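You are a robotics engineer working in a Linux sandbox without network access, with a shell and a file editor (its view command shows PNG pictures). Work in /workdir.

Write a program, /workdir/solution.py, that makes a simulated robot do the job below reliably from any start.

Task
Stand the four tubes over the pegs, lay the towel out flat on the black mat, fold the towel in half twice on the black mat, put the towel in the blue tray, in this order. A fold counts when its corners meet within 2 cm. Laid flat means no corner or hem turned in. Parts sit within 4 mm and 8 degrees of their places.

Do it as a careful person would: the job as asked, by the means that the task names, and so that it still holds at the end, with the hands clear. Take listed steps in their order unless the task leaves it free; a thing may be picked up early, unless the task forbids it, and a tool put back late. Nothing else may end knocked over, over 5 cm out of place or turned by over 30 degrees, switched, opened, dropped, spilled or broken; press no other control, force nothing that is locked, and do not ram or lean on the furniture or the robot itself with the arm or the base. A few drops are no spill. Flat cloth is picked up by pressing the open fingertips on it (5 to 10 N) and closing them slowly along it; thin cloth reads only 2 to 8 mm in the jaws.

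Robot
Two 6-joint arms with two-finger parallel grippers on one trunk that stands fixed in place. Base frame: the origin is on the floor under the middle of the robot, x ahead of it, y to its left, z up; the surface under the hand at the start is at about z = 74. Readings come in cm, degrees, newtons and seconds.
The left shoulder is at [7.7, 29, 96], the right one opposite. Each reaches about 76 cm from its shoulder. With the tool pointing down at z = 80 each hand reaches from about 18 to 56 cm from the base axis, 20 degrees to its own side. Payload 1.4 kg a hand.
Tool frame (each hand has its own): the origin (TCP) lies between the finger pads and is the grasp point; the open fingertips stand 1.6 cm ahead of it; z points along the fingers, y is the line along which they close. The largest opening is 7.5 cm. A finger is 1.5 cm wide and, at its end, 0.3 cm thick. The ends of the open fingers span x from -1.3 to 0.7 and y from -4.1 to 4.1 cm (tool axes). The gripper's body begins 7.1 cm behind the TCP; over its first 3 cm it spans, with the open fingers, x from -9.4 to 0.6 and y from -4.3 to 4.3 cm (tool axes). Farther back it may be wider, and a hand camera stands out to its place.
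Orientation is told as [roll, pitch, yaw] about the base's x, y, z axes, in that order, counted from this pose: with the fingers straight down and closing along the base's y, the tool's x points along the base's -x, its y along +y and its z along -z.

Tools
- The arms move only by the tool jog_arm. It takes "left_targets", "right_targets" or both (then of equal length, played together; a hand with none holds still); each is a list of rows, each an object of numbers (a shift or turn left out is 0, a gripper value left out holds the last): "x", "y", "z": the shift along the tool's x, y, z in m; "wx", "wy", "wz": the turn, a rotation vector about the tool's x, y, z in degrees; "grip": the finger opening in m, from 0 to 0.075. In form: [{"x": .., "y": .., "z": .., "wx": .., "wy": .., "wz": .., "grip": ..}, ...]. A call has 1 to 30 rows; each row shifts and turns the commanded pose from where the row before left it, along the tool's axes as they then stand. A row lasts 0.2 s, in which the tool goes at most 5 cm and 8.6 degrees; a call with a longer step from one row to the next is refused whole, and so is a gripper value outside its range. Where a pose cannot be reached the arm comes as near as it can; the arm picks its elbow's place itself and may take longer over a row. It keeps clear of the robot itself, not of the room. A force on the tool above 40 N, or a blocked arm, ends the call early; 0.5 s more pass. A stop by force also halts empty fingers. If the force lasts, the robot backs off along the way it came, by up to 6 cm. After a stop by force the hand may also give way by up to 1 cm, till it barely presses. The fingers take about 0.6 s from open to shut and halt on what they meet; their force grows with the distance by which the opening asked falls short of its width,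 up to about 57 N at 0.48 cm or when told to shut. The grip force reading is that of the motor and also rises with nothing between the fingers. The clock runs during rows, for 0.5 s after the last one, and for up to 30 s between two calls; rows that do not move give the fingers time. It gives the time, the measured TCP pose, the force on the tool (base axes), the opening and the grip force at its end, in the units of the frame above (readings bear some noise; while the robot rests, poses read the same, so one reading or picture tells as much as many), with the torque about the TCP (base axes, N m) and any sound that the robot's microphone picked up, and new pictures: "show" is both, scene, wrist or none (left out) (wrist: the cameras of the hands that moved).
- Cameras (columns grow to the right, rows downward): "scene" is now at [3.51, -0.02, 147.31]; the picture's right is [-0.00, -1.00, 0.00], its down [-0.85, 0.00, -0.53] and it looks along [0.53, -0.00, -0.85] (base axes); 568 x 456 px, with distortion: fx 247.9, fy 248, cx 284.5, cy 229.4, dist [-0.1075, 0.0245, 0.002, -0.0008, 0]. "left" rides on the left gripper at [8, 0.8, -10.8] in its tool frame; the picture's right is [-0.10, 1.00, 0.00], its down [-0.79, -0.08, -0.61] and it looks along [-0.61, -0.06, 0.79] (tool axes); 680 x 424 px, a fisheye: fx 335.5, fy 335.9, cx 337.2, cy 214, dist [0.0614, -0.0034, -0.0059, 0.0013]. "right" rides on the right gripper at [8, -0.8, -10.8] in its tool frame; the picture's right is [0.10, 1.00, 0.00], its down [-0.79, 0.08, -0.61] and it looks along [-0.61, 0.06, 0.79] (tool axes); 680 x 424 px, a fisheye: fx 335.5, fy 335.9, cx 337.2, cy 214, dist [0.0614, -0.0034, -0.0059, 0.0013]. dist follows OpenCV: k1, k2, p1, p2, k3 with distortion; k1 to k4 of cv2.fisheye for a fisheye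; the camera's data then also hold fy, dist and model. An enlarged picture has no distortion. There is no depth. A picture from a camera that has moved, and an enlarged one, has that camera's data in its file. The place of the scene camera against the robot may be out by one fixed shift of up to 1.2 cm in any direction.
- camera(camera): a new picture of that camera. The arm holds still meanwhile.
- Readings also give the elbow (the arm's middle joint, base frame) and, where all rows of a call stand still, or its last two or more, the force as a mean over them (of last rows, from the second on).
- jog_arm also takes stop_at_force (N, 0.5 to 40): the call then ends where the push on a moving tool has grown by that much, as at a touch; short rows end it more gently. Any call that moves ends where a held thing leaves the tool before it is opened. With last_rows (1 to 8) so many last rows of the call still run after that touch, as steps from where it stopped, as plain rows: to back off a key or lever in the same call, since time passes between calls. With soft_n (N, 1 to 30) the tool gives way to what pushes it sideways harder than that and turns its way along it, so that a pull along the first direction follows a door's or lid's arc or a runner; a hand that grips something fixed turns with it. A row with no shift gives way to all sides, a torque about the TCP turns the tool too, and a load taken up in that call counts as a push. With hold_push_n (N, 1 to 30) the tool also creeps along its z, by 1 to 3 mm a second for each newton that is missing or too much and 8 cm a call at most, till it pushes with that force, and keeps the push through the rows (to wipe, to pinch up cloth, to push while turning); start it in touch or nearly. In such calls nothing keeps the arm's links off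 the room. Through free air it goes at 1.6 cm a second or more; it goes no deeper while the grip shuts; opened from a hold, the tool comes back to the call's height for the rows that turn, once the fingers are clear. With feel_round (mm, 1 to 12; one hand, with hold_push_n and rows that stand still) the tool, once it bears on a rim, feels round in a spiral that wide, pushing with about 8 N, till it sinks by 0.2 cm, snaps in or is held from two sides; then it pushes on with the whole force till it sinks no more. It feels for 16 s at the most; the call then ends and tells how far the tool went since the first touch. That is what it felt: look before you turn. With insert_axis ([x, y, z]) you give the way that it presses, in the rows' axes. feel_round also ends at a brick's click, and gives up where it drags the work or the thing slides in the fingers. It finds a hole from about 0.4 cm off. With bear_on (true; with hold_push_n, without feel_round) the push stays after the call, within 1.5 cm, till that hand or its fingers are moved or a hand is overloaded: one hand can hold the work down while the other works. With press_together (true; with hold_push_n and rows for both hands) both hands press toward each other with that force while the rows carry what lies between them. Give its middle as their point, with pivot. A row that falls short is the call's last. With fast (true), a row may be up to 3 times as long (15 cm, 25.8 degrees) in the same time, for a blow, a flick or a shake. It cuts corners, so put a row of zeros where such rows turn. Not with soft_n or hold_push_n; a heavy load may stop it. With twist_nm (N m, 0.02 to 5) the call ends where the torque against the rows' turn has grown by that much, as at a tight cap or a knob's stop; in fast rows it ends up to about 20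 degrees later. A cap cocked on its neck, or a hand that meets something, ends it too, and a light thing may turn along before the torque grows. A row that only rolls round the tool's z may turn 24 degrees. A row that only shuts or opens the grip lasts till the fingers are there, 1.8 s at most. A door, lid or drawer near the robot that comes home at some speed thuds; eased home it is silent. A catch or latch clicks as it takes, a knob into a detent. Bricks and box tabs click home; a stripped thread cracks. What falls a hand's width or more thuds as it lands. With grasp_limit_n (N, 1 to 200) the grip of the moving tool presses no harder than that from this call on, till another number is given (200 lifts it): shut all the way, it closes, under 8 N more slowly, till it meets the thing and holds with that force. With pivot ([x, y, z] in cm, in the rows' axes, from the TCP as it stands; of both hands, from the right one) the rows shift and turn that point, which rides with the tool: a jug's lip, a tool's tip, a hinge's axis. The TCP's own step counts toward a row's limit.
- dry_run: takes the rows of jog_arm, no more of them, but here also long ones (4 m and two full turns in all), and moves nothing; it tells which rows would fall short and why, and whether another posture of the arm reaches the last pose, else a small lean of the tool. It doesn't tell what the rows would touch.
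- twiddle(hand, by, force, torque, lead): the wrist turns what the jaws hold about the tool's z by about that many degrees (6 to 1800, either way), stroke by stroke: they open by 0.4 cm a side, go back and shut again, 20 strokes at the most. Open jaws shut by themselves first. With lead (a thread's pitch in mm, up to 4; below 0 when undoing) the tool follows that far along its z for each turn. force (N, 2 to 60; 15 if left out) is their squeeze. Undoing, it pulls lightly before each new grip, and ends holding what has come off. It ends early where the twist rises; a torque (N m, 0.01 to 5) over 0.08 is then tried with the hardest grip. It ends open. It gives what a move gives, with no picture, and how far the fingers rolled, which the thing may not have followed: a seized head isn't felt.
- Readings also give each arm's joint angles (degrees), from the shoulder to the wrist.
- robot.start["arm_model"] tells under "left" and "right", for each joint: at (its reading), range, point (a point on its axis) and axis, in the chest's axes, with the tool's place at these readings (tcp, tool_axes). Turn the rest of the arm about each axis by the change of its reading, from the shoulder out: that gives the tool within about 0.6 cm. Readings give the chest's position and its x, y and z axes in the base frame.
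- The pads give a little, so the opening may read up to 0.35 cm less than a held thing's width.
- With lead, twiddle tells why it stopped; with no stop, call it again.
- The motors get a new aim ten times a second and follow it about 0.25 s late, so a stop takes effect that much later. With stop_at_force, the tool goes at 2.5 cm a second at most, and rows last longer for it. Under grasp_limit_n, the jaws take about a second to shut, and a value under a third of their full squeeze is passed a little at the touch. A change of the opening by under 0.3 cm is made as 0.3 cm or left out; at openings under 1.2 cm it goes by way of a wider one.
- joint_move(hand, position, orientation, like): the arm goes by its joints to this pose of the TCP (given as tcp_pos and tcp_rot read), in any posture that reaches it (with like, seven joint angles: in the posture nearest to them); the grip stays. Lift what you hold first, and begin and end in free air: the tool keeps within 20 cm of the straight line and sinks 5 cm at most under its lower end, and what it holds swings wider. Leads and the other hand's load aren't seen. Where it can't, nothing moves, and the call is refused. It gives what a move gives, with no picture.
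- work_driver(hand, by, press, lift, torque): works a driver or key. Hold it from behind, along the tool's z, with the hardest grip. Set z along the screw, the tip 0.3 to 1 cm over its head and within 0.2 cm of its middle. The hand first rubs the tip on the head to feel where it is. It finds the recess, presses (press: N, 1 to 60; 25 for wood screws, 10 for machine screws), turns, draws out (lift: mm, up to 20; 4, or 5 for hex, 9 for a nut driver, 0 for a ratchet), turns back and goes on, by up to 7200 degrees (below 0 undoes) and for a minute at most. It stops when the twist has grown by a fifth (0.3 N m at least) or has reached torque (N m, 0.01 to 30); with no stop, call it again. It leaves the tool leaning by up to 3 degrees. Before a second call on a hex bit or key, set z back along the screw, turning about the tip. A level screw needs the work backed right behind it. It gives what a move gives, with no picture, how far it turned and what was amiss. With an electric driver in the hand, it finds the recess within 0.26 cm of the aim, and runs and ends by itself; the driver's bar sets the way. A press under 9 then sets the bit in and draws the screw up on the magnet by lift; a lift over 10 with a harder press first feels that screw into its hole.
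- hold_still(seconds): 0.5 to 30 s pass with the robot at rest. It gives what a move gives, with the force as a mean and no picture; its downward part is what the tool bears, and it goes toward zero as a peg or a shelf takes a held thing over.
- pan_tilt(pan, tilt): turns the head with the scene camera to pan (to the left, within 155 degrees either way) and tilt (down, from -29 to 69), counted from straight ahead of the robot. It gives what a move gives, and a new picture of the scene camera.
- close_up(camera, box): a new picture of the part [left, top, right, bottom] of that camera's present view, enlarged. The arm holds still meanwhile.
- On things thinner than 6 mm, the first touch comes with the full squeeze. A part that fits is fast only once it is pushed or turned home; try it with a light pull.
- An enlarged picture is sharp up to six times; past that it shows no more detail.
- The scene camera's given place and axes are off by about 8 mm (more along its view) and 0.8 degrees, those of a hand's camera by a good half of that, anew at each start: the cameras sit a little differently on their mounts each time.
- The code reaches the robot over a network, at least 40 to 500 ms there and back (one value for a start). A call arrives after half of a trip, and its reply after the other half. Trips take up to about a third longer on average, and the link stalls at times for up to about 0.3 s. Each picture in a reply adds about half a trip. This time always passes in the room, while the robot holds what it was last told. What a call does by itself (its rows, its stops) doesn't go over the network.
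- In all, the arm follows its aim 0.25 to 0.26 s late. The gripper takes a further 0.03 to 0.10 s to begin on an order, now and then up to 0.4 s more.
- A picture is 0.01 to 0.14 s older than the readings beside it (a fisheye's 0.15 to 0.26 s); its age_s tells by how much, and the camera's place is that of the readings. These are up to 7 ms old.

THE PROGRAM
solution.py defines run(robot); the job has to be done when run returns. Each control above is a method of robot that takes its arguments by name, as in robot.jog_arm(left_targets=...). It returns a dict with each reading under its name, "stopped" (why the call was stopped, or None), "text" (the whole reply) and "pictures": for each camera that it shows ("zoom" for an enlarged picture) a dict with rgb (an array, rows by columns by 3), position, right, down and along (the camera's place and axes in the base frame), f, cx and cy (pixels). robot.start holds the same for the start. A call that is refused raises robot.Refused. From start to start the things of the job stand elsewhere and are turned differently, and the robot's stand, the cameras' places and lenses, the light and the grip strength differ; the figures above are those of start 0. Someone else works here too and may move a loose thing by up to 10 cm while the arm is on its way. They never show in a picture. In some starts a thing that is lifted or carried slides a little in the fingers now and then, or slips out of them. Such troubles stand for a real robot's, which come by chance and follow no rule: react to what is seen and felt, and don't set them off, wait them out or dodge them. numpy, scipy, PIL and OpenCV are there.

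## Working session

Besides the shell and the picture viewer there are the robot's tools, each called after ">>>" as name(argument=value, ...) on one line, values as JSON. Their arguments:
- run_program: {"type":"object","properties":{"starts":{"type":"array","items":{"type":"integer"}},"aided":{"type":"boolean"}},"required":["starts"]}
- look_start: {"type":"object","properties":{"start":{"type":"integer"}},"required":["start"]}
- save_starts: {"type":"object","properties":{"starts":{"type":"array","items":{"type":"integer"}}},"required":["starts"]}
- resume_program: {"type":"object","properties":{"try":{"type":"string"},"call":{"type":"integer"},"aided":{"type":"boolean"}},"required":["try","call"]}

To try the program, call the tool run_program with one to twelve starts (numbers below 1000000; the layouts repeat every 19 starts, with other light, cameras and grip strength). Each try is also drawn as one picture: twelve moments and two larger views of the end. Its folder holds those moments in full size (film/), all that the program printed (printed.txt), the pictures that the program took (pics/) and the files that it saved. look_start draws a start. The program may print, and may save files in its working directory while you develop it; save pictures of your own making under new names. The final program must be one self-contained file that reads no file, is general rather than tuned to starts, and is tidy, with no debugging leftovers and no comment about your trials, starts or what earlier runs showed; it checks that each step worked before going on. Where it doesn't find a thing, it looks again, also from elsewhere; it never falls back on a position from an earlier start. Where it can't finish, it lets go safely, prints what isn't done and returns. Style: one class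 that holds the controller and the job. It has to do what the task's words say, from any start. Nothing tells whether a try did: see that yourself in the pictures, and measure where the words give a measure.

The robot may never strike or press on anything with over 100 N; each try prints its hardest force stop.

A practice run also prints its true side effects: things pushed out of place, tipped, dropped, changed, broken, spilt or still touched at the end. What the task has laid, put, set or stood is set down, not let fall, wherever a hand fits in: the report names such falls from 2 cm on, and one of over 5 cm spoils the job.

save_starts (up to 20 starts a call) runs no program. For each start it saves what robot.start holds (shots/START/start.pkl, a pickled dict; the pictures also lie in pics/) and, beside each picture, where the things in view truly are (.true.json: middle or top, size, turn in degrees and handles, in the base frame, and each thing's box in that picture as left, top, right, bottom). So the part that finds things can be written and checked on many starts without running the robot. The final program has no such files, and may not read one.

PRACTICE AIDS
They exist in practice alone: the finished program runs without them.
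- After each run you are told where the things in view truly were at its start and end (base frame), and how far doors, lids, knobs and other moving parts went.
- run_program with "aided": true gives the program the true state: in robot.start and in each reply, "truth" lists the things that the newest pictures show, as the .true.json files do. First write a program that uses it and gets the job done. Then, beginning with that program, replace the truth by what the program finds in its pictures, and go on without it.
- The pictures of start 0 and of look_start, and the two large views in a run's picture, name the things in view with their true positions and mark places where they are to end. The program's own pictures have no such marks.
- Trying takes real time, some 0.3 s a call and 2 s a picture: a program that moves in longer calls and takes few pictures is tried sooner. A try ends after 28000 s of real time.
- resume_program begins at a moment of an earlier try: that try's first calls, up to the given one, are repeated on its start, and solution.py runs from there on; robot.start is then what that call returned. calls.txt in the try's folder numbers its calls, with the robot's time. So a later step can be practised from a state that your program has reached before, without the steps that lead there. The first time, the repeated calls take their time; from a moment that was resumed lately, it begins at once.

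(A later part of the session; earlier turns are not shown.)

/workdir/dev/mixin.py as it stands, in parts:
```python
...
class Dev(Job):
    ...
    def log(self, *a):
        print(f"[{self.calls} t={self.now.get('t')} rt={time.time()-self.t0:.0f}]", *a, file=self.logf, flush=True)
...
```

```bash
cd /workdir && cat src/c_motion.py src/j_run.py dev/job.py dev/mixin.py
```

```text
    # -------------------------------------------------------------------- motion

    def call(self, tool, **arguments):
        try:
            reply = getattr(self.robot, tool)(**arguments)
        except self.robot.Refused as refusal:
            raise Blocked(f"{tool} was refused: {refusal}") from refusal
        self.now.update(reply)
        return reply

    def take_over(self, hand, q):
        """Start afresh from joint angles, reached by the robot's own joint move, which tells it what to aim at."""
        p, frame = self.chain(hand, q)[0]
        angles = Rotation.from_matrix(frame @ FINGERS_DOWN).as_euler("xyz", degrees=True)
        try:
            there = not self.call("joint_move", hand=hand, position=p.tolist(), orientation=angles.tolist(),
                                  like=list(self.now[hand + "_joint angles"]))["stopped"]
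        except Blocked:
            there = False
        self.sent[hand] = self.goal[hand] = q if there else self.joints(hand)
        self.lead[hand] = np.zeros(6)

    def send(self, aims, grips=None, fast=False, again=True):
        """Play joint aims (hand: list) and openings (hand: one number, or one for each of the first aims)."""
        path, firsts = [dict(self.sent)], []
        for aim in zip(*aims.values()):
            for parts in itertools.count(1):
                steps = {hand: np.linspace(path[-1][hand], q, parts + 1) for hand, q in zip(aims, aim)}
                if all(np.all(self.length(self.rows(hand, steps[hand]).reshape(-1, 2, 3)) < ROW_LIMITS * (3 if fast else 1))
                       for hand in aims):
                    break
            firsts.append(len(path) - 1)
            path += [{hand: steps[hand][i + 1] for hand in aims} for i in range(parts)]
        rows = {hand: [dict(zip(ROW_NAMES, row)) for row in self.rows(hand, np.array([q[hand] for q in path])).tolist()]
                for hand in aims}
        for hand, openings in (grips or {}).items():
            for first, opening in zip(firsts, np.atleast_1d(openings)):
                rows[hand][first]["grip"] = float(opening) / 100
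        for first in range(0, len(path) - 1, 30):
            reply = self.call("jog_arm", fast=fast, **{hand + "_targets": rows[hand][first:first + 30] for hand in aims})
            self.sent.update(path[:first + 31][-1])
            if reply["stopped"] or "hand out of reach" in reply["text"]:
                goals, rest = dict(self.goal), path[min(first + 30, len(path) - 1):]
                for hand in aims:
                    self.take_over(hand, self.joints(hand))
                if reply["stopped"] or not again:
                    raise Blocked(reply["stopped"] or "a pose was out of reach")
                self.goal = goals
                self.send({hand: [q[hand] for q in rest] for hand in aims}, again=False)
                return

    def rows(self, hand, path):
        """The rows of jog_arm that lead along a path of joint angles."""
        p, frames = self.chain(hand, path)[0]
        shifts = np.einsum("nij,ni->nj", frames[:-1], np.diff(p, axis=0)) / 100
        return np.c_[shifts, self.turn_between(frames[:-1], frames[1:])]

    def follow(self, paths, grips=None, fast=False, forces=None):
        """Follow paths of joint angles, each joint's aim leading it by its friction and its lag.

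        forces (hand: vector, in N) are what the fingertips are to exert meanwhile.
        """
        aims = {hand: [] for hand in paths}
        for hand, path in paths.items():
            for q in np.clip([*path, path[-1]], JOINT_LOW + 1, JOINT_HIGH - 1):
                change, self.goal[hand] = q - self.goal[hand], q
                self.lead[hand] = np.clip(self.lead[hand] + 6 * change, -FRICTION, FRICTION)
                (p, frame), points, spins = self.chain(hand, q)
                torque = np.cross(spins, p + frame @ FINGERTIP - points) @ (forces[hand] if forces else 0 * UP) / 100
                ahead = self.lead[hand] + np.clip(LAG * change, -6, 6) + np.degrees(torque / STIFFNESS)
                aims[hand].append(np.clip(q + ahead - SAG, JOINT_LOW, JOINT_HIGH))
        self.send(aims, grips, fast)

    def line(self, a, b, count):
        turn = self.turn_between(a[1], b[1])
        return [(a[0] + (b[0] - a[0]) * s, a[1] @ self.turn(turn * s))
                for s in np.arange(1, count + 1) / count]

    def glide(self, ways, step=3.5, grips=None):
        """Move hands together in straight lines through their lists of poses."""
        at = {hand: self.aim(hand) for hand in ways}
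        paths = {hand: [] for hand in ways}
        for poses in zip(*ways.values()):
            to = dict(zip(ways, poses))
            count = 1 + int(max(max(self.length(to[hand][0] - at[hand][0]) / step,
                                    self.angle_between(at[hand][1], to[hand][1]) / max(7.5, 1.7 * step)) for hand in ways))
            for hand in ways:
                paths[hand] += [self.joints_for(hand, pose) for pose in self.line(at[hand], to[hand], count)]
            at = to
        self.follow(paths, grips, fast=step > 5)

    def move(self, hand, *poses, step=3.5, grip=None):
        self.glide({hand: poses}, step, None if grip is None else {hand: grip})

    def sweep(self, poses, grip=None):
        """Move hands (hand: pose) through free air, evenly in their joints, in an arch if need be."""
        ends = {hand: np.array([self.goal[hand], self.joints_for(hand, pose)]) for hand, pose in poses.items()}
        count = 3 * max(int(np.ptp(ends[hand], axis=0).max() / 15) + 2 for hand in ends)
        arch = np.sin(np.linspace(0, np.pi, count + 1))[:, None] * UP
        paths = {}
        for hand in ends:
            p, frame = self.true_pose(hand, np.linspace(*ends[hand], count + 1))
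            p[:, 2] = np.maximum(p[:, 2], np.linspace(p[0, 2], p[-1, 2], count + 1))
            ways = (p + np.arange(0, 13, 3)[:, None, None] * arch, frame)
            room = np.minimum(self.room(hand, (ways[0], np.broadcast_to(frame, (5, *frame.shape)))), ROOM)
            paths[hand] = self.joints_for(hand, (ways[0][np.argmax(room.sum(1).round(1))], frame))[3::3]
        self.follow(paths, None if grip is None else dict.fromkeys(paths, grip))

    def settle(self, *hands, within=0.2, tries=4):
        """Nudge the joints that friction has left short, till the hands are where they were sent."""
        for _ in range(tries):
            aims = {}
            for hand in hands:
                (p, frame), (goal, goal_frame) = self.pose(hand), self.aim(hand)
                if max(np.linalg.norm(p - goal), np.linalg.norm(self.turn_between(frame, goal_frame)) / 6) < within:
                    continue
                short, lead = self.goal[hand] - self.joints(hand), self.lead[hand]
                pushing = short * lead > 0
                nudged = np.where(pushing, np.sign(short) * np.maximum(np.abs(lead + short), 0.8 * FRICTION),
                                  0.8 * FRICTION * np.sign(short))
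                self.lead[hand] = np.clip(np.where(np.abs(short) > within / 2, nudged, lead),
                                          -2.5 * FRICTION, 2.5 * FRICTION)
                aims[hand] = [np.clip(self.goal[hand] + self.lead[hand] - SAG, JOINT_LOW, JOINT_HIGH)]
            if not aims:
                return
            self.send(aims)

    def grip(self, openings):
        """Open or shut fingers (hand: opening) while the hands stand."""
        self.send({hand: [self.sent[hand]] for hand in openings}, openings)

    def squeeze(self, hands, force):
        """Limit how hard, and so how fast, the fingers shut."""
        for hand in hands:
            self.call("jog_arm", grasp_limit_n=force, **{hand + "_targets": [{"x": 0}]})

    def parked(self, hand):
        return ARM_BASE[hand] + [13.5, -1 if hand == "left" else -5, 0], self.axes(-15 if hand == "left" else -5)

    def park(self, *hands):
        self.sweep({hand: self.parked(hand) for hand in hands})



def run(robot):
    Job(robot).work()
import json
def layers(j):
    C=j.corners_true()[0]
    return None if C is None or not hasattr(j,'order') else C[j.order][[1,3,2,0]]
def R(x): return None if x is None else np.round(np.nan_to_num(x,nan=99),2).tolist()
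def rec(j,tag,**kw):
    L=layers(j); j.log('REC',json.dumps(dict(tag=tag,round=j.round,P=j.P,pic=j.last,L=R(L),**{k:R(v) for k,v in kw.items()})))
class Dev2(Dev):
    round=-1; P={}
    def calibrate(j):
        super().calibrate(); j.look('scene'); j.corners_true(); j.save('cal')
    def stand_tubes(j,*a):
        super().stand_tubes(*a); j.save('tubes' if j.round<0 else 'end')
    def spread_towel(j):
        j.round+=1; j.tag='see'; j.stroker=('left','right')[(j.no+j.round)%2]; j.P=dict(stroker=j.stroker)
        t=super().spread_towel(); F=t['corners']; T=j.corners_true()[0]
        if T is not None: j.order=np.linalg.norm(F[:,None]-T,axis=2).argmin(1)
        rec(j,'flat',F=F,m=t['margins'],missing=t['missing']); j.towel=t; j.save(f'flat{j.round}'); j.tag='fold1'; return t
    def lay_anew(j,*a):
        if j.now['t']>ABORT: raise Unfinished('dev abort')
        return super().lay_anew(*a)
    def true_first(j,t,targets):
        j.targets=targets; j.tag='true1'
        try: return super().true_first(t,targets)
        finally: j.tag='fold2'; j.save(f'fold1{j.round}')
    def see_towel(j,z=MAT_Z+0.3):
        plan=super().see_towel(z)
        if j.tag=='true1':
            tips=np.array([j.top_corner(plan,SIDES[[0,s]],j.towel['margins'][[1,s]])[0] for s in (2,3)])
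            rec(j,'fold1',tips=tips,off=tips-j.targets,area=plan['area'])
        return plan
    def fold_second(j,*a):
        ok=super().fold_second(*a); j.log('FOLD2',ok); return ok
    def true_packet(j,hand,look,outward,margins,hidden=()):
        j.tag='fold2' if len(hidden) else 'tray'; j.hidden=hidden
        plan=super().true_packet(hand,look,outward,margins,hidden); j.save(f'{j.tag}{j.round}'); return plan
    def packet(j,plan,*a):
        c,u=super().packet(plan,*a); P=np.array([*c,*j.hidden])[:,:2]
        rec(j,j.tag,c=c,hidden=j.hidden,uneven=u,area=plan['area'],apart=j.length(P[:,None]-P).max()); return c,u
    def see_in_tray(j,middle):
        plan=super().see_in_tray(middle); j.note('tray'); tt=j.truth('tray'); P=plan['grid'][plan['cloth']]
        j.log('TRAYPOS',middle,tt and j.cal(tt[0]['top']),len(P) and (P.min(0)-middle,P.max(0)-middle)); return plan
    def drag(j,shifts,*a):
        j.log('DRAG',j.tag,{h:(s[0].round(1).tolist(),s[1].round(1).tolist()) for h,s in shifts.items()}); a0={}
        super().drag(shifts,*a)
    def slide(j,holds,ways,*a):
        super().slide(holds,ways,*a)
        for h in holds: j.log('SLIDE',j.tag,sys._getframe(1).f_code.co_name,h,holds[h]['tip'].round(1),'room',holds[h]['room'].round(1),'way',ways[h].round(1),'went',(j.tip(h)-holds[h]['tip']).round(1),'elbow',round(j.joints(h)[2]))
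ABORT=2300
def run(robot):
    j=Dev2(robot)
    try: j.work(); j.log('END',j.done,j.doubt)
    except Exception as e:
        import traceback; j.log('CRASH', traceback.format_exc()); print('CRASH', repr(e)[:80])

import pickle, time, sys, os
np.set_printoptions(precision=2, suppress=True, linewidth=200)
class Dev(Job):
    def __init__(self, robot):
        super().__init__(robot); self.calls = 0; self.t0 = time.time(); self.logf = open('log.txt', 'w'); self.tag = ''
        os.makedirs('v', exist_ok=True)
    def log(self, *a):
        print(f"[{self.calls} t={self.now.get('t')} rt={time.time()-self.t0:.0f}]", *a, file=self.logf, flush=True)
    def call(self, tool, **kw):
        r = super().call(tool, **kw); self.calls += 1
        known = ('left_', 'right_', 'chest', 'head pan', 'left joints', 'right joints')
        odd = {k: v for k, v in r.items() if not k.startswith(known) and k not in ('t', 'text', 'pictures', 'truth', 'taken', 'stops so far') and v}
        if odd: self.log('ODD', tool, odd)
        return r
    def look(self, camera, box=None):
        v = super().look(camera, box)
        d = {k: x for k, x in v.items() if k != 'rgb'}; d['truth'] = self.now.get('truth'); d['mat'] = self.mat; d['gain'] = self.gains[camera]
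        d['hands'] = {h: self.pose(h) for h in HANDS}; d['widths'] = {h: self.now.get(h + '_width') for h in HANDS}
        name = f'v/{self.calls:04d}_{camera}' + ('' if box is None else '_z')
        pickle.dump(d, open(name + '.pkl', 'wb')); cv2.imwrite(name + '.png', np.round(v['rgb'] / d['gain'])[:, :, ::-1].astype(np.uint8)); self.last = v['name'] = name
        return v
    def say(self, h, tag=''):
        p, R = self.pose(h); g, G = self.aim(h)
        self.log(tag, h, 'tip', self.tip(h), 'err', p - g, 'z', R[:, 2], 'x', R[:, 0], 'F', np.array(self.now[h + '_contact_force']), 'w', self.now[h + '_width'], 'g', self.now[h + '_gripper_force'])
    def save(self, name):
        d = {k: v for k, v in self.__dict__.items() if k not in ('robot', 'logf', 't0', 'nudges')}
        pickle.dump(d, open(f'state_{name}.pkl', 'wb')); self.log('SAVED', name)
    def restore(self, run, name):
        self.__dict__.update(pickle.load(open(f'/workdir/runs/{run}/state_{name}.pkl', 'rb')))
        self.now.update(self.robot.start)
        if isinstance(self.obstacles, dict): self.obstacles = list(self.obstacles.values())
    def truth(self, name):
        return [t for t in (self.now.get('truth') or []) if t['name'] == name]
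    def cal(self, p):
        T = np.array(self.mat_true)
        return (np.asarray(p, float) - T) @ self.turn([0, 0, self.mat[2]]).T + [self.mat[0], self.mat[1], MAT_Z]
    def corners_true(self):
        t = self.truth('towel')
        if self.truth('black mat'): self.mat_true = self.truth('black mat')[0]['top']
        return (self.cal(t[0]['own_corners']), t[0]['lies_open']) if t else (None, None)
    def note(self, tag):
        c, o = self.corners_true()
        self.log('shot', self.last, tag, '[[]]' if c is None else c.round(1).tolist(), o or 0, None if c is None else np.linalg.norm(c - np.roll(c, -1, 0), axis=1))
    def shot(self, pts, tag):
        v = self.close_look(self.overview, pts); self.note(tag); return v
    def hang(self):
        w = super().hang(); self.log('MARK hung', w); return w
    def trail(self, hand):
        self.log('TRAIL', hand, self.now[hand + '_width']); super().trail(hand)
    def put_down(self):
        self.log('BLOCKED', sys.exc_info()[1]); super().put_down()
    def see_towel(self, z=MAT_Z + 0.3, tag=None):
        plan = super().see_towel(z); self.note(tag or self.tag or 'see')
        self.log('corners', round(plan['area']), [(c['tip'][:2].round(1).tolist(), round(c['doubt'], 1), round(c['missing'], 1)) for c in plan['corners']])
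        return plan
    def lift(self, holds, *a):
        ok = super().lift(holds, *a)
        for h in holds: self.say(h, f'PINCH {ok} room {holds[h]["room"]:.1f} at {holds[h]["tip"]}')
        return ok
    @property
    def no(self): return int(os.getcwd().split('start')[-1])
    @property
    def run_no(self): return int(os.getcwd().split('/')[-1][:3])
    def true_scene(self):
        self.look('scene'); self.corners_true(); self.see_tubes()
    def see_tubes(self):
        b = super().see_tubes(); self.log('BENCH', b['covered'], len(b['pegs']), [t[:2].round(1).tolist() for t in b['tubes']]); return b
    def move_tube(self, hand, tube, peg, height, A, B):
        self.log('PLAN', tube, peg, height, 'lean', round(np.degrees(np.arcsin(-A[2, 0]))), 'heads', [round(float(self.heading(F[:, 1]) - 90)) for F in (A, B)], 'rooms', self.room(hand, (tube + height * UP, A)).round(1), self.room(hand, (peg + height * UP, B)).round(1))
        super().move_tube(hand, tube, peg, height, A, B)
    def review_tube(self, hand, view):
        a = self.tube; super().review_tube(hand, view); self.log('REVIEW', a[0], self.tube[0] - a[0], self.tube[1] - a[1], 'foot', self.held_tube(hand)[0], 'err', self.pose(hand)[0] - self.aim(hand)[0])
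    def fit_peg(self, view, foot, *a):
        g = super().fit_peg(view, foot, *a)
        if a: self.log('PEG', g if g is None else g - foot)
        return g
    def fit_tube(self, view, foot, axis=UP, doubt=(1, 1, .01, .01, .01)):
        g = super().fit_tube(view, foot, axis, doubt)
        if doubt[2] == 0.5: self.log('TUBE', g and (g[0] - foot, g[2]))
        return g
def run(robot):
    j = Dev(robot)
    try: main(j)
    except Exception as e:
        import traceback; j.log('CRASH', traceback.format_exc()); print('CRASH', repr(e)[:80])
```

```bash
cd /workdir && cat dev/r4.py && python3 dev/r4.py '148*' && ls runs | tail -15 && ls runs/148_start169 | head -30 && ls runs/148_start169/pics | head
```

```text
import sys,glob,json,re,numpy as np
f=lambda v:'('+','.join(f'{x:4.1f}' for x in v)+')'
def pxy(L): return np.linalg.norm(L[:,None,:2]-L[:,:2],axis=2).max()
def pair(L): return np.linalg.norm(L[:,None]-L,axis=2).max()
for r in sorted(glob.glob('/workdir/runs/'+sys.argv[1])):
    n=r.split('start')[1]; passes=0
    for l in open(r+'/log.txt'):
        t=l.split()[1][2:] if l.startswith('[') else ''
        if ' BENCH ' in l: passes+=1
        if ' SAVED tubes' in l: passes=0; print(f'==== {n} tubes at {t}')
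        if ' REC ' in l:
            x=json.loads(l.split(' REC ')[1]); x={k:(np.array(v,float) if isinstance(v,list) else v) for k,v in x.items()}; L=x['L']; pic=x['pic'][2:6]
            if x['tag']=='flat':
                F=x['F']; a=x; print(f"== {n}.{x['round']} t={t} passes {passes-1}",x['P'].get('stroker',''),pic,'near',f(F[0][:2]),f(F[1][:2]),'far',f(F[2][:2]),f(F[3][:2]),'miss',x['missing']); passes=0
            elif x['tag']=='fold1': print('  fold1',pic,'mv',f((L[3]-a['L'][3])[:2]),f((L[0]-a['L'][0])[:2]),'| err',f(L[2]-L[3]),f(L[1]-L[0]),'| off',f(x['off'][0][:2]),f(x['off'][1][:2]),round(x['area']))
            elif L is not None: print(f"  {x['tag']:5}",pic,*[f(L[i]-L[0]) for i in (1,2,3)],f"| {pxy(L):.1f} {pair(L):.1f} | est {x['apart']:.1f} u {x['uneven']:.2f} {x['area']:.0f} tip",f((x['c'][0]-L[0])[:2]),*(['hid',f((x['hidden'][0]-L[0])[:2]),f((x['hidden'][1]-L[0])[:2])] if len(x['hidden']) else []))
        if ' DRAG ' in l: print('      drag',*re.findall(r"'(\w)\w+': \(\[.*?\], \[(.*?), 0.0\]",l.replace('-0.0','0.0')))
        if ' FOLD2 False' in l or ' BLOCKED ' in l: print('   ',l.split('] ',1)[1].strip()[:90],t)
        if ' PINCH ' in l and '-w' in sys.argv: print('   ',re.findall(r'PINCH (\w+)',l),re.findall(r' w ([\d.]+)',l))
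==== 168 tubes at 282.6
    BLOCKED stopped in row 4 (right hand): the held thing left the tool; the commanded pose is 670.6
== 168.0 t=970.2 passes 12 left 0484 near (28.9,19.2) (27.0,-13.3) far (54.5,17.5) (52.8,-15.5) miss [ 0.01  0.99 -0.22 -0.37]
  fold1 0526 mv (-0.2, 0.1) ( 0.4,-0.9) | err ( 0.7,-0.6, 0.4) ( 0.5,-0.9,-0.2) | off ( 1.2, 0.1) ( 0.2, 0.1) 453
      drag ('l', '-1.2, 0.0')
  fold1 0538 mv (-0.2, 0.2) ( 0.4,-0.9) | err (-0.6,-1.2, 0.2) ( 0.5,-0.9,-0.2) | off (-0.0,-0.2) ( 0.2, 0.1) 449
  fold2 0584 ( 0.5,-1.2,-0.1) (-0.2, 0.8, 0.4) (-0.5, 1.8, 0.6) | 3.2 3.2 | est 3.0 u 0.74 225 tip (-0.4, 1.6) hid ( 0.0, 0.1) ( 0.4,-0.6)
      drag ('r', '0.6, -1.9')
  fold2 0598 ( 1.1,-3.0,-0.7) ( 0.4,-1.4, 0.0) ( 0.2,-1.3, 0.2) | 3.2 3.3 | est 3.2 u 0.43 222 tip ( 0.5,-1.4) hid (-0.1, 0.0) ( 0.3,-0.7)
    BLOCKED the corners of the twice folded towel do not meet 1155.4
    BLOCKED stopped in row 9 (right hand): the held thing left the tool; the commanded pose is 1239.4
== 168.1 t=2265.4 passes 16 right 1099 near (28.5,20.4) (27.6,-13.0) far (54.2,18.6) (52.8,-14.9) miss [0.77 0.73 0.27 0.09]
  fold1 1140 mv (-0.3, 0.1) (-0.3,-0.3) | err (-0.1,-0.6, 0.2) ( 0.4,-1.1,-0.2) | off ( 0.7, 0.0) ( 0.2,-0.0) 444
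      drag ('l', '-0.7, 0.0')
  fold1 1153 mv (-0.6, 0.1) (-0.3,-0.3) | err (-0.2,-0.8, 1.0) ( 0.4,-1.1,-0.1) | off ( 0.2,-0.0) ( 0.2,-0.1) 442
  fold2 1202 ( 0.5,-1.2, 0.2) ( 0.2,-0.2, 0.2) ( 2.5, 0.3, 0.3) | 2.5 2.5 | est 1.6 u 0.50 217 tip (-0.1, 0.2) hid (-0.0, 0.0) ( 0.4,-0.9)
      drag ('r', '0.3, -0.6')
  fold2 1215 ( 0.5,-1.2, 0.2) ( 0.4,-0.5, 0.3) ( 2.7, 0.0, 0.4) | 2.7 2.7 | est 3.2 u 0.42 217 tip ( 2.3,-0.3) hid (-0.0, 0.0) ( 0.4,-0.9)
      drag ('r', '-2.2, 0.7')
  fold2 1229 (-0.9,-0.7, 0.4) (-1.7, 0.5,-0.2) (-0.0, 0.9, 0.6) | 1.8 1.9 | est 2.8 u 0.87 224 tip (-0.4, 0.7) hid (-0.0, 0.0) ( 0.4,-0.9)
      drag ('r', '-0.3, -0.6')
  fold2 1242 (-1.0,-0.7, 0.4) (-1.9, 0.5,-0.1) (-0.3, 0.6, 0.8) | 2.0 2.0 | est 2.9 u 0.91 223 tip (-0.5, 0.2) hid (-0.0, 0.0) ( 0.4,-0.9)
    BLOCKED the corners of the twice folded towel do not meet 2502.2
    BLOCKED dev abort 2506.3
==== 169 tubes at 212.0
== 169.0 t=714.1 passes 8 right 0475 near (30.6,16.4) (30.4,-16.6) far (55.9,15.3) (55.4,-17.7) miss [0.18 0.81 0.44 0.25]
  fold1 0518 mv (-0.4,-0.0) (-0.1, 0.0) | err (-1.0,-1.4, 0.1) ( 0.3,-0.6, 0.1) | off (-0.7,-0.1) ( 0.1,-0.1) 422
      drag ('l', '0.7, 0.0')
  fold1 0532 mv (-0.3, 0.0) (-0.1, 0.0) | err (-0.6,-1.7, 0.1) ( 0.3,-0.6, 0.2) | off (-0.2,-0.3) ( 0.0,-0.2) 428
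  fold2 0584 ( 0.4,-1.2, 0.2) (-0.3, 0.3, 1.1) ( 0.8, 0.2, 0.9) | 1.7 1.9 | est 1.8 u 0.74 230 tip ( 0.4, 0.6) hid (-0.2, 0.2) ( 0.0,-0.9)
      drag ('r', '-0.3, -0.9')
  fold2 0598 ( 0.3,-1.5, 0.1) (-0.7,-0.5, 0.8) ( 0.2,-0.8, 0.8) | 1.5 1.6 | est 1.6 u 0.48 233 tip (-0.1,-0.5) hid (-0.1, 0.2) ( 0.1,-0.9)
  tray  0622 ( 0.3,-1.4, 0.3) (-0.7, 0.9, 0.9) ( 0.1, 0.5, 1.0) | 2.5 2.6 | est 2.2 u 0.48 244 tip (-0.3, 0.8)
      drag ('l', '0.6, -1.9')
  tray  0637 ( 0.3,-0.1, 0.0) (-0.7, 0.7, 1.3) ( 0.1, 0.4, 1.4) | 1.3 1.8 | est 1.3 u 0.47 233 tip (-0.1, 0.6)
==== 170 tubes at 229.7
    BLOCKED stopped in row 4 (left hand): the held thing left the tool; the commanded pose is  285.6
    BLOCKED stopped in row 1 (left hand): the arm was blocked (forearm on the other arm); the  492.8
== 170.0 t=1096.5 passes 16 left 0621 near (28.7,20.1) (28.2,-13.0) far (54.5,19.4) (53.9,-14.1) miss [ 0.47  0.27  0.4  -0.12]
  fold1 0662 mv (-0.5, 0.1) ( 0.1,-0.1) | err ( 0.0,-0.3, 0.4) (-0.2,-0.3, 0.4) | off ( 0.8, 0.5) (-0.3, 0.2) 442
      drag ('l', '-0.8, 0.0')
  fold1 0675 mv (-0.6, 0.1) ( 0.1,-0.1) | err (-0.4,-0.5, 0.4) (-0.2,-0.3, 0.4) | off ( 0.2, 0.4) (-0.3, 0.1) 446
  fold2 0726 (-0.2,-0.4, 0.1) ( 0.0,-0.9, 0.7) (-0.4, 0.5, 1.4) | 1.5 1.6 | est 1.6 u 0.53 230 tip (-0.6, 0.6) hid (-0.2,-0.1) (-0.2,-0.8)
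      drag ('r', '0.5, -0.9')
  fold2 0740 (-0.1,-0.6, 0.1) ( 0.6,-1.6, 0.5) ( 0.2,-0.4, 1.5) | 1.7 1.8 | est 1.8 u 0.34 228 tip (-0.0,-0.4) hid (-0.2,-0.1) (-0.2,-0.8)
  fold2 0758 (-0.1,-0.6, 0.0) ( 0.5,-1.6, 0.5) ( 0.1,-0.4, 1.5) | 1.7 1.7 | est 1.8 u 0.42 226 tip (-0.0,-0.4) hid (-0.2,-0.1) (-0.2,-0.8)
  fold2 0776 (-0.1,-0.6, 0.0) ( 0.5,-1.6, 0.5) ( 0.1,-0.4, 1.5) | 1.7 1.7 | est 1.8 u 0.45 225 tip (-0.0,-0.4) hid (-0.2,-0.1) (-0.2,-0.8)
    BLOCKED the fingers got no hold of the folded towel 1327.5
== 170.1 t=1538.2 passes 4 right 0894 near (28.5,19.4) (27.1,-13.8) far (54.3,17.6) (52.4,-15.5) miss [ 0.02  0.02  0.07 -0.17]
  fold1 0938 mv ( 0.0, 0.1) ( 0.0, 0.0) | err (-0.4,-1.1, 0.6) ( 0.3,-0.8,-0.2) | off ( 0.1,-0.4) ( 0.2,-0.2) 448
  fold2 0988 ( 0.3,-1.5, 0.0) ( 2.4, 0.9, 0.3) ( 0.3, 0.4, 1.4) | 3.2 3.2 | est 1.6 u 0.49 209 tip ( 0.7, 0.1) hid ( 0.3,-0.0) ( 0.7,-1.1)
      drag ('r', '-0.4, -0.6')
  fold2 1001 ( 0.3,-1.6,-0.1) ( 1.9, 0.3, 0.2) ( 0.0,-0.5, 1.1) | 2.5 2.5 | est 1.4 u 0.41 212 tip ( 0.2,-0.8) hid ( 0.3,-0.0) ( 0.7,-1.1)
  tray  1022 ( 0.3,-1.2, 0.2) ( 1.6, 0.8, 0.3) (-0.3,-0.2, 1.6) | 2.4 2.5 | est 1.8 u 0.61 219 tip (-0.0, 0.6)
      drag ('l', '0.1, -0.4')
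  tray  1036 ( 0.3,-1.3, 0.0) ( 1.5, 0.8, 0.3) (-0.5,-0.3, 1.4) | 2.4 2.5 | est 1.6 u 0.55 220 tip (-0.4, 0.4)
      drag ('l', '0.5, -1.3')
  tray  1051 ( 0.3,-1.3, 0.0) ( 1.5, 0.8, 0.3) (-0.5,-0.4, 1.3) | 2.4 2.5 | est 1.2 u 0.56 218 tip (-0.3, 0.2)
==== 171 tubes at 232.0
    BLOCKED stopped in row 4 (right hand): the held thing left the tool; the commanded pose is 525.1
== 171.0 t=1103.2 passes 14 right 0656 near (30.8,16.0) (30.4,-17.3) far (56.5,15.1) (55.9,-18.1) miss [0.19 0.95 0.73 0.11]
  fold1 0700 mv (-0.1, 0.0) (-0.4,-0.1) | err (-0.1,-1.0, 1.0) (-0.3,-0.6, 0.7) | off (-0.0,-0.2) (-0.6, 0.1) 438
      drag ('r', '0.6, 0.0')
  fold1 0715 mv (-0.1, 0.0) (-0.2,-0.1) | err (-0.1,-1.0, 1.0) ( 0.2,-0.9, 0.3) | off (-0.0,-0.1) (-0.3,-0.2) 438
  fold2 0769 (-0.2,-0.8, 0.3) (-0.5, 0.0, 0.3) ( 0.1, 0.2, 1.1) | 1.0 1.3 | est 1.3 u 0.29 212 tip ( 0.8,-0.0) hid (-0.2, 0.2) (-0.3,-0.8)
  tray  0789 (-0.4,-0.9, 0.4) (-0.6,-0.2, 0.4) ( 0.0,-0.2, 1.1) | 1.0 1.1 | est 1.0 u 0.49 222 tip ( 0.2,-0.0)
==== 172 tubes at 232.6
== 172.0 t=528.8 passes 5 left 0342 near (30.4,11.9) (29.6,-21.5) far (55.9,10.3) (54.3,-22.8) miss [ 0.38  0.54 -0.19 -0.3 ]
  fold1 0383 mv (-0.3, 0.0) ( 0.0,-0.5) | err ( 0.3,-0.6, 0.1) ( 0.2,-0.9, 0.5) | off ( 0.8, 0.0) (-0.4, 0.1) 448
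      drag ('l', '-0.8, 0.0')
  fold1 0396 mv (-0.3, 0.0) ( 0.0,-0.5) | err (-0.2,-0.7, 0.1) ( 0.2,-0.9, 0.5) | off ( 0.4,-0.2) (-0.4, 0.1) 447
  fold2 0447 (-0.2,-1.2, 0.0) ( 0.6,-1.0, 0.5) ( 1.0, 1.1, 0.3) | 2.6 2.6 | est 2.4 u 0.95 212 tip ( 1.1, 0.9) hid ( 0.3,-0.2) ( 0.1,-1.0)
      drag ('r', '-1.1, -1.4')
  fold2 0461 (-0.6,-2.2,-0.1) (-0.3,-2.0, 0.6) (-0.5,-0.6, 0.8) | 2.3 2.3 | est 2.2 u 0.95 225 tip (-0.5,-0.8) hid ( 0.5,-0.1) ( 0.3,-0.9)
      drag ('r', '0.4, -0.1')
  fold2 0474 (-0.6,-2.2,-0.1) (-0.2,-2.0, 0.5) (-0.6,-0.4, 0.9) | 2.3 2.3 | est 3.7 u 1.48 222 tip ( 2.9,-0.9) hid ( 0.5,-0.1) ( 0.3,-0.9)
    BLOCKED the corners of the twice folded towel do not meet 703.2
== 172.1 t=1010.7 passes 5 right 0644 near (30.3,12.2) (29.0,-21.1) far (55.8,10.8) (54.4,-22.7) miss [ 0.21  0.44  0.1  -0.16]
  fold1 0683 mv ( 0.1, 0.3) ( 0.2, 0.2) | err (-0.1,-0.8, 0.5) ( 1.4,-1.0,-0.8) | off ( 0.1, 0.3) ( 1.2, 0.1) 416
      drag ('r', '-1.2, 0.0')
  fold1 0696 mv ( 0.1, 0.3) ( 0.0, 0.1) | err ( 0.0,-0.9, 0.6) ( 0.8,-1.0,-0.2) | off ( 0.1, 0.2) (-0.1,-0.1) 435
  fold2 0747 ( 0.2,-1.0, 0.0) ( 0.3,-1.2, 0.5) (-0.1,-0.9, 0.3) | 1.2 1.3 | est 1.0 u 0.39 220 tip ( 0.1,-1.1) hid ( 0.2,-0.4) ( 0.2,-1.4)
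  tray  0768 ( 0.0,-0.7, 0.3) ( 0.1,-1.0, 0.6) (-0.4,-1.2, 0.5) | 1.3 1.4 | est 0.3 u 0.50 222 tip (-0.5,-0.6)
==== 173 tubes at 322.7
    BLOCKED stopped in row 3 (right hand): the force on the tool passed its limit at 40 N (the 992.5
== 173.0 t=1192.9 passes 13 right 0586 near (31.8,17.5) (31.0,-15.6) far (57.3,16.3) (56.3,-16.6) miss [ 0.42  0.17  0.51 -0.18]
  fold1 0630 mv (-0.2, 0.0) ( 0.2,-0.2) | err (-0.2,-1.1, 0.2) ( 0.3,-0.5,-0.1) | off ( 0.3,-0.5) ( 0.2, 0.3) 439
  fold2 0682 ( 0.6,-0.8,-0.2) ( 0.3,-0.4, 0.2) ( 1.9, 0.2, 0.4) | 1.9 2.0 | est 1.3 u 0.55 220 tip ( 1.5,-0.1) hid ( 0.2, 0.1) ( 0.6,-0.5)
  tray  0702 ( 0.3,-0.8,-0.2) ( 0.1,-0.2, 0.1) ( 1.9,-0.2, 0.4) | 1.9 2.0 | est 0.6 u 1.55 228 tip ( 0.9,-0.7)
    BLOCKED the corners of the twice folded towel do not meet 1386.8
== 173.1 t=1792.1 passes 5 left 0902 near (32.5,17.6) (32.1,-15.5) far (57.7,16.4) (57.2,-16.6) miss [ 0.35  0.36  0.38 -0.27]
  fold1 0944 mv (-0.2, 0.1) ( 0.2,-0.4) | err ( 0.1,-0.9, 1.1) ( 0.5,-1.1,-0.3) | off (-0.0,-0.2) ( 0.1,-0.2) 436
  fold2 0997 ( 0.3,-1.1,-0.2) (-0.2, 0.2, 0.0) (-1.3, 1.6, 0.3) | 3.1 3.2 | est 3.2 u 0.87 229 tip (-0.2, 1.3) hid ( 0.3, 0.0) ( 0.5,-1.0)
      drag ('r', '-0.2, -0.7')
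  fold2 1011 ( 0.3,-1.4,-0.1) (-0.3,-0.4,-0.1) (-1.7, 1.0, 0.4) | 3.1 3.2 | est 2.9 u 0.79 232 tip (-0.2, 0.5) hid ( 0.3, 0.0) ( 0.5,-1.0)
      drag ('r', '-0.4, -0.4')
  fold2 1025 ( 0.2,-1.4,-0.1) (-0.4,-0.4,-0.1) (-2.0, 0.7, 0.4) | 3.0 3.1 | est 2.8 u 0.80 234 tip (-0.5, 0.1) hid ( 0.3, 0.0) ( 0.5,-1.0)
    BLOCKED the corners of the twice folded towel do not meet 1998.8
    BLOCKED stopped in row 4 (left hand): the held thing left the tool; the commanded pose is  2150.1
== 173.2 t=2377.8 passes 6 right 1189 near (31.2,17.6) (31.6,-15.3) far (56.8,16.8) (56.7,-16.3) miss [0.35 0.15 0.37 0.16]
  fold1 1229 mv ( 0.6, 0.4) (-0.3, 0.2) | err ( 0.1,-0.5, 0.1) ( 1.2,-0.1, 0.7) | off ( 0.6, 0.4) ( 0.9, 0.3) 421
      drag ('l', '-0.6, 0.0') ('r', '-0.9, 0.0')
  fold1 1243 mv ( 0.5, 0.5) (-0.3, 0.2) | err (-0.6,-0.7, 0.0) ( 0.1, 0.1, 0.6) | off (-0.1, 0.3) (-0.1, 0.2) 424
  fold2 1295 ( 0.5,-0.3, 0.5) (-0.1,-0.2, 0.7) ( 2.1, 0.4, 0.8) | 2.3 2.3 | est 4.8 u 2.50 215 tip ( 4.8, 0.4) hid ( 0.1, 0.4) ( 0.2,-0.2)
    BLOCKED the corners of the twice folded towel do not meet 2558.3
    BLOCKED dev abort 2562.4
==== 174 tubes at 266.5
    BLOCKED stopped in row 4 (left hand): the held thing left the tool; the commanded pose is  443.0
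== 174.0 t=641.7 passes 7 left 0386 near (27.2,16.8) (27.9,-16.5) far (52.2,16.9) (53.3,-16.4) miss [ 0.21  0.46 -0.1  -0.17]
  fold1 0429 mv ( 0.7, 0.6) (-0.1, 0.3) | err (-0.3,-0.8, 0.4) ( 0.3,-0.5, 0.4) | off ( 0.3,-0.1) ( 0.0, 0.3) 445
  fold2 0476 ( 0.2,-0.5, 0.2) (-0.0,-1.1, 0.3) (-0.8, 0.1, 0.7) | 1.4 1.5 | est 1.3 u 0.65 226 tip (-0.6,-0.2) hid (-0.0, 0.1) ( 0.2,-0.5)
  tray  0496 ( 0.1,-0.4, 0.3) (-0.1,-0.2, 0.3) (-0.9, 0.4, 0.5) | 1.3 1.3 | est 0.3 u 0.69 232 tip (-0.7, 0.5)
==== 175 tubes at 249.9
    BLOCKED stopped in row 5 (left hand): the held thing left the tool; the commanded pose is  306.6
    BLOCKED a pose was out of reach 470.9
    BLOCKED stopped in row 8 (left hand): the arm was blocked (arm near the other arm); the co 960.9
    BLOCKED stopped in row 4 (left hand): the force on the tool passed its limit at 48 N (the  1252.1
== 175.0 t=1416.4 passes 22 right 0754 near (31.2,17.1) (31.8,-15.9) far (56.6,17.4) (57.3,-15.9) miss [-0.17  1.17  0.55  0.11]
  fold1 0800 mv ( 0.6, 0.5) (-0.7,-0.1) | err (-0.6,-1.1, 0.4) (-0.5,-0.1, 0.1) | off (-0.1, 0.2) (-0.6, 0.3) 435
      drag ('r', '0.6, 0.0')
  fold1 0814 mv ( 0.6, 0.5) (-0.6,-0.1) | err (-0.6,-1.1, 0.4) (-0.1, 0.1, 0.1) | off (-0.1, 0.2) (-0.1, 0.2) 430
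  fold2 0865 (-0.3,-0.1, 0.2) ( 0.5,-1.3,-0.2) ( 0.5,-0.6, 0.8) | 1.4 1.5 | est 1.5 u 0.58 220 tip ( 0.5,-0.4) hid (-0.0,-0.1) ( 0.0,-0.7)
      drag ('r', '-0.5, 0.0')
  fold2 0878 (-0.3,-0.1, 0.2) ( 0.4,-1.4,-0.2) ( 0.0,-0.6, 1.1) | 1.5 1.6 | est 2.8 u 0.46 217 tip ( 0.1,-0.5) hid (-0.0,-0.1) ( 0.0,-0.7)
      drag ('r', '0.0, 0.9')
  fold2 0891 (-0.3, 0.1, 0.1) ( 0.3,-0.8,-0.4) ( 0.1, 0.1, 0.7) | 1.1 1.4 | est 1.1 u 0.57 217 tip (-0.1, 0.2) hid (-0.1,-0.1) (-0.1,-0.7)
  tray  0911 (-0.4,-0.3, 0.1) ( 0.0,-1.3,-0.2) (-0.2,-1.4, 0.9) | 1.4 1.7 | est 0.3 u 0.60 225 tip (-0.1,-1.0)
==== 176 tubes at 322.4
== 176.0 t=873.4 passes 8 left 0411 near (27.8,16.4) (27.1,-17.3) far (53.5,15.0) (52.3,-18.4) miss [ 0.52  0.55  0.16 -0.33]
  fold1 0452 mv (-0.4, 0.0) (-0.6,-0.2) | err (-0.6,-0.3, 1.4) (-0.7,-0.8, 0.6) | off (-0.4, 0.2) (-1.1, 0.0) 438
      drag ('r', '1.1, 0.0')
  fold1 0465 mv (-0.5, 0.0) (-0.3,-0.1) | err (-0.5,-0.4, 1.3) (-0.1,-1.0, 0.1) | off (-0.5, 0.1) (-0.4,-0.1) 437
  fold2 0519 (-0.4,-1.1, 0.0) (-1.2, 0.2,-0.1) (-0.4, 1.1, 0.7) | 2.2 2.3 | est 2.1 u 0.63 227 tip (-0.4, 0.9) hid ( 0.1,-0.1) (-0.1,-1.0)
      drag ('r', '-0.3, -1.1')
  fold2 0533 (-0.3,-1.2, 0.0) (-1.2, 0.1,-0.1) (-0.8, 0.3, 0.5) | 1.6 1.7 | est 1.8 u 0.44 226 tip (-0.8,-0.1) hid ( 0.1,-0.1) (-0.1,-1.0)
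  tray  0553 (-0.5,-1.1, 0.1) (-1.4, 0.0,-0.2) (-1.1, 0.2, 0.6) | 1.4 1.5 | est 1.5 u 0.61 230 tip (-1.2, 0.5)
      drag ('l', '0.1, -0.6')
  tray  0567 (-0.5,-1.1, 0.2) (-1.4, 0.1,-0.1) (-1.1, 0.3, 0.7) | 1.5 1.6 | est 1.5 u 0.55 230 tip (-1.2, 0.5)
==== 177 tubes at 259.8
== 177.0 t=685.4 passes 7 right 0373 near (31.9,17.0) (30.8,-15.9) far (57.5,15.6) (56.2,-17.6) miss [ 0.23  0.38 -0.12 -0.12]
  fold1 0415 mv (-0.1, 0.1) ( 0.0,-0.1) | err (-0.4,-0.5, 0.5) (-0.1,-0.9, 1.0) | off ( 0.4, 0.3) (-0.9, 0.1) 430
      drag ('r', '0.9, 0.0')
  fold1 0429 mv (-0.1, 0.1) ( 0.2, 0.0) | err (-0.4,-0.5, 0.5) ( 0.5,-1.1, 0.2) | off ( 0.4, 0.2) (-0.4, 0.2) 426
  fold2 0479 (-0.0,-1.1, 0.4) ( 0.1,-0.5, 0.5) (-0.1, 0.5, 1.2) | 1.6 1.8 | est 1.3 u 0.41 214 tip (-0.2, 0.1) hid (-0.1,-0.1) (-0.3,-0.7)
  tray  0499 (-0.4,-0.8, 0.8) (-0.1,-0.4, 0.9) (-0.4, 0.2, 1.6) | 1.0 1.7 | est 0.8 u 0.59 221 tip (-0.5, 0.2)
==== 178 tubes at 233.7
== 178.0 t=552.8 passes 6 left 0331 near (29.1,20.2) (29.9,-13.3) far (54.8,20.0) (55.4,-13.1) miss [ 0.51  0.36  0.04 -0.06]
  fold1 0375 mv (-0.4, 0.1) ( 0.2,-0.3) | err (-0.3, 0.0, 0.7) (-1.4, 0.2, 0.6) | off ( 0.3, 0.6) (-1.4, 0.5) 438
      drag ('l', '0.0, -0.5') ('r', '1.3, -0.5')
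  fold1 0389 mv (-0.4, 0.1) ( 0.3,-0.1) | err (-0.3,-0.7, 0.7) ( 0.1,-0.8,-0.3) | off ( 0.4, 0.1) ( 0.4,-0.2) 453
  fold2 0436 ( 0.0,-0.8, 0.0) (-0.2,-0.1, 0.6) ( 1.6, 2.0, 0.5) | 3.2 3.3 | est 2.7 u 0.78 223 tip ( 0.9, 1.8) hid (-0.4, 0.3) ( 0.2,-0.8)
      drag ('r', '-1.0, -1.8')
  fold2 0449 (-0.4,-2.7, 0.0) (-1.4,-2.5, 0.1) ( 0.1,-0.5, 0.6) | 2.9 2.9 | est 3.0 u 0.70 240 tip (-0.3,-0.8) hid (-0.4, 0.4) ( 0.2,-0.7)
      drag ('r', '-0.6, 0.0')
  fold2 0462 (-0.4,-2.7, 0.0) (-1.7,-2.5, 0.2) (-0.5,-0.6, 0.7) | 3.0 3.0 | est 3.1 u 0.81 243 tip (-1.0,-0.9) hid (-0.4, 0.4) ( 0.2,-0.7)
    BLOCKED the corners of the twice folded towel do not meet 731.6
== 178.1 t=1090.2 passes 6 right 0647 near (30.7,19.3) (29.4,-13.9) far (56.2,17.6) (55.0,-15.3) miss [ 0.77  0.22  0.34 -0.06]
  fold1 0687 mv (-0.5, 0.2) ( 1.3,-0.3) | err (-0.2,-0.8, 0.3) (-0.3,-0.6, 0.6) | off ( 0.2,-0.0) (-0.4, 0.1) 438
  fold2 0739 (-0.3,-0.6, 0.3) ( 0.2, 4.7, 1.9) ( 2.8, 6.7, 1.2) | 7.9 8.0 | est 5.8 u 2.15 203 tip ( 1.2, 1.0) hid (-0.1, 0.1) (-0.3,-0.6)
    BLOCKED the corners of the twice folded towel do not meet 1218.5
== 178.2 t=1572.4 passes 6 left 0930 near (29.2,19.7) (30.4,-13.6) far (54.6,19.8) (55.8,-13.2) miss [ 0.4   0.58  0.11 -0.25]
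  fold1 0972 mv (-0.7, 0.1) (-0.5,-0.3) | err (-0.6,-0.5, 0.1) (-0.3,-0.4, 1.1) | off (-0.0, 0.3) (-1.1, 0.1) 428
      drag ('r', '1.1, 0.0')
  fold1 0984 mv (-0.7, 0.1) (-0.1,-0.1) | err (-0.5,-0.7, 0.1) ( 0.4,-0.8, 0.2) | off ( 0.0, 0.2) (-0.0,-0.1) 436
  fold2 1034 ( 0.1,-0.6, 0.3) (-1.1, 0.7, 0.2) ( 0.6, 1.2, 0.3) | 1.9 1.9 | est 1.9 u 0.63 216 tip ( 0.1, 1.0) hid (-0.2, 0.2) ( 0.0,-0.7)
      drag ('r', '-0.5, -0.9')
  fold2 1048 ( 0.2,-0.7, 0.2) (-1.4, 0.0, 0.2) (-0.1, 0.3, 0.5) | 1.7 1.7 | est 3.1 u 0.68 219 tip ( 0.1,-0.0) hid ( 0.0, 0.2) ( 0.2,-0.7)
      drag ('r', '-0.7, 0.8')
  fold2 1061 ( 0.1,-0.7, 0.3) (-1.7, 0.2, 0.2) (-0.8, 0.9, 0.5) | 2.0 2.0 | est 2.0 u 0.92 223 tip (-0.9, 0.7) hid (-0.1, 0.2) ( 0.1,-0.7)
      drag ('r', '0.2, -0.8')
  fold2 1074 ( 0.3,-1.1, 0.0) (-1.5,-0.3, 0.2) (-0.6, 0.2, 0.6) | 2.0 2.0 | est 2.2 u 0.76 221 tip ( 0.4,-0.2) hid ( 0.0, 0.2) ( 0.2,-0.7)
    BLOCKED the corners of the twice folded towel do not meet 1770.2
    BLOCKED dev abort 2303.3
==== 179 tubes at 289.9
== 179.0 t=554.2 passes 4 right 0291 near (28.6,17.1) (29.6,-16.1) far (54.5,18.2) (55.5,-15.3) miss [0.48 0.   0.04 0.39]
    BLOCKED stopped in row 1 (left hand): the held thing left the tool; the commanded pose is  593.9
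== 179.1 t=883.0 passes 4 left 0446 near (29.2,17.1) (28.7,-16.3) far (54.8,16.4) (54.4,-17.0) miss [ 0.09  0.18  0.33 -0.28]
  fold1 0488 mv (-0.2,-0.1) ( 0.1,-0.2) | err ( 0.5,-0.3, 0.3) ( 0.0,-0.5, 0.1) | off ( 0.9, 0.1) (-0.4, 0.1) 459
      drag ('l', '-0.9, 0.0')
  fold1 0501 mv (-0.2,-0.1) ( 0.1,-0.2) | err (-0.5,-0.6, 0.4) ( 0.0,-0.6, 0.0) | off ( 0.0,-0.0) (-0.4, 0.1) 452
  fold2 0550 ( 0.0,-1.1,-0.1) ( 0.7,-1.9, 0.1) ( 2.0, 0.2, 0.2) | 2.5 2.5 | est 3.9 u 0.71 224 tip ( 1.2,-0.2) hid ( 0.0,-0.0) (-0.2,-0.8)
      drag ('r', '-0.9, 0.3')
  fold2 0563 (-0.2,-0.9, 0.2) ( 0.3,-1.6, 0.4) ( 1.1, 0.5, 0.4) | 2.2 2.2 | est 5.9 u 0.80 219 tip ( 0.4, 0.2) hid ( 0.1, 0.1) (-0.1,-0.7)
    BLOCKED the corners of the twice folded towel do not meet 1072.0
== 179.2 t=1395.3 passes 5 right 0704 near (29.7,17.1) (30.3,-16.4) far (55.7,17.2) (56.2,-16.2) miss [ 0.22  0.35  0.51 -0.34]
  fold1 0749 mv ( 0.6, 0.4) ( 0.0, 0.1) | err (-0.6,-0.5, 0.1) (-0.1,-0.4, 0.5) | off ( 0.1, 0.2) (-0.5, 0.4) 448
      drag ('r', '0.5, 0.0')
  fold1 0762 mv ( 0.6, 0.4) ( 0.1, 0.2) | err (-0.6,-0.5, 0.1) ( 0.2,-0.5, 0.3) | off ( 0.1, 0.1) (-0.3, 0.4) 449
  fold2 0812 (-0.3,-0.6, 0.1) ( 0.4,-1.9, 0.2) (-0.2,-0.5, 0.7) | 1.9 2.0 | est 4.7 u 0.56 226 tip (-0.2,-0.9) hid (-0.3,-0.1) (-0.4,-0.5)
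    BLOCKED the corners of the twice folded towel do not meet 1577.3
    BLOCKED stopped in row 12 (left hand): the arm was blocked (arm near the other arm); the c 1768.5
    BLOCKED dev abort 2356.8
147_start165
147_start166
147_start167
148_start168
148_start169
148_start170
148_start171
148_start172
148_start173
148_start174
148_start175
148_start176
148_start177
148_start178
148_start179
calls.txt
film
film.png
log.txt
pics
printed.txt
solution.py
state_cal.pkl
state_end.pkl
state_flat0.pkl
state_fold10.pkl
state_fold20.pkl
state_tray0.pkl
state_tubes.pkl
v
000_left.json
000_left.png
000_right.json
000_right.png
000_scene.json
000_scene.png
003_scene.json
003_scene.png
005_scene.json
005_scene.png
```

```bash
cd /workdir && for s in 168 169 170 171 172 173 174 175 176 177 178 179; do tail -1 runs/148_start$s/log.txt | cut -c1-80; done; python3 - <<'E'
import re
for s in (168,173,178,179):
    T=[(float(a),float(b)) for a,b in re.findall(r't=([\d.]+) rt=(\d+)',open(f'/workdir/runs/148_start{s}/log.txt').read())]
    import numpy as np
    T=np.array(T)
    print(s,[round(float(np.interp(x+300,T[:,0],T[:,1])-np.interp(x,T[:,0],T[:,1]))) for x in range(0,2300,300)])
E
```

```text
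[1248 t=2511.2 rt=5105] END 1 None
[642 t=928.9 rt=1183] END 4 None
[1056 t=1761.9 rt=2999] END 4 None
[794 t=1294.2 rt=1669] END 4 None
[773 t=1187.4 rt=1545] END 4 None
[1301 t=2567.5 rt=4928] END 1 None
[501 t=807.2 rt=1119] END 4 None
[916 t=1653.1 rt=2897] END 4 None
[572 t=1161.4 rt=1445] END 4 None
[504 t=891.0 rt=1104] END 4 None
[1328 t=2306.7 rt=4614] END 1 None
[1177 t=2360.9 rt=4181] END 1 None
168 [219, 578, 428, 392, 961, 704, 750, 803]
173 [198, 513, 401, 359, 492, 895, 739, 808]
178 [273, 423, 416, 385, 577, 792, 990, 688]
179 [209, 450, 399, 437, 369, 977, 653, 614]
```

```bash
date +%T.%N; sleep 2; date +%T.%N; cd /workdir; ls dev | tr '\n' ' '; cat dev/t90.py
```

```text
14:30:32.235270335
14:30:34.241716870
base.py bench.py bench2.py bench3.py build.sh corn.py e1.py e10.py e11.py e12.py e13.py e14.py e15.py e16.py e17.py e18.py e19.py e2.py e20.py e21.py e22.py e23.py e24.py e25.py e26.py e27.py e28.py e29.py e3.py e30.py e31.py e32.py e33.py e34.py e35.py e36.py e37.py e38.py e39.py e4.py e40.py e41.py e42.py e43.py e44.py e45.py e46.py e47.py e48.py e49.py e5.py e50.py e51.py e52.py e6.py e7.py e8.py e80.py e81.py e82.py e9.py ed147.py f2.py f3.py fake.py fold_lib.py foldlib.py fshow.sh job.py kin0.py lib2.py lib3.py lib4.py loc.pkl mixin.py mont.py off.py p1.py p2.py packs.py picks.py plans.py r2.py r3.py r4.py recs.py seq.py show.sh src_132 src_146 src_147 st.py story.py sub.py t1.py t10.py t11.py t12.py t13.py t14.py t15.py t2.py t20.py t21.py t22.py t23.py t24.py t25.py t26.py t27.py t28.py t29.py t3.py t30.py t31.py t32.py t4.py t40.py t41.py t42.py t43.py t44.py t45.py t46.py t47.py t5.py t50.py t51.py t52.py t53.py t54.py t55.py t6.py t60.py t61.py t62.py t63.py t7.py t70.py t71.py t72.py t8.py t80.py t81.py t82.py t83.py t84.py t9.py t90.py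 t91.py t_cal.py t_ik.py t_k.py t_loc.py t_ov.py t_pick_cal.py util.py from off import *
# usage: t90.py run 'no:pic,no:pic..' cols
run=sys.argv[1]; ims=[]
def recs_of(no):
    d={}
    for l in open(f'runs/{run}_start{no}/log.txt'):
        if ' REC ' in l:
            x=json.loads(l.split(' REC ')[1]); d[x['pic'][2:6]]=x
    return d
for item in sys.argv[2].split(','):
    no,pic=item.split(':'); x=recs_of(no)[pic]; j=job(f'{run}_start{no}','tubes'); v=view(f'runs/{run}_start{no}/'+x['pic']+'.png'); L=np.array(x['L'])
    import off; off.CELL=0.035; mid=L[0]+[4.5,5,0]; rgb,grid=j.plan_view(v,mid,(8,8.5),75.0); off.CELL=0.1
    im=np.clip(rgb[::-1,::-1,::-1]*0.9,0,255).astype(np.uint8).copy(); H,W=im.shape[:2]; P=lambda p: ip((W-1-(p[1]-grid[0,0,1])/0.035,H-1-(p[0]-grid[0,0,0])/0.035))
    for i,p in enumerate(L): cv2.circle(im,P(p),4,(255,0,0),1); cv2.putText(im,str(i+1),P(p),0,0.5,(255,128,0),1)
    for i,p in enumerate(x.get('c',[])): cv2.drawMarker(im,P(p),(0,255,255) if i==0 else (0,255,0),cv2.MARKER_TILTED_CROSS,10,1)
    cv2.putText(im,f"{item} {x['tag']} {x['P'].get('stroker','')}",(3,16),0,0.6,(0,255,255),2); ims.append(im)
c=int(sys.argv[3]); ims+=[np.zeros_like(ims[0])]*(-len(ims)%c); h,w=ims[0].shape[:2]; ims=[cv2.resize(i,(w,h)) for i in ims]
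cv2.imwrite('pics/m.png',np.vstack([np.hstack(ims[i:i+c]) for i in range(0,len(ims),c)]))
```

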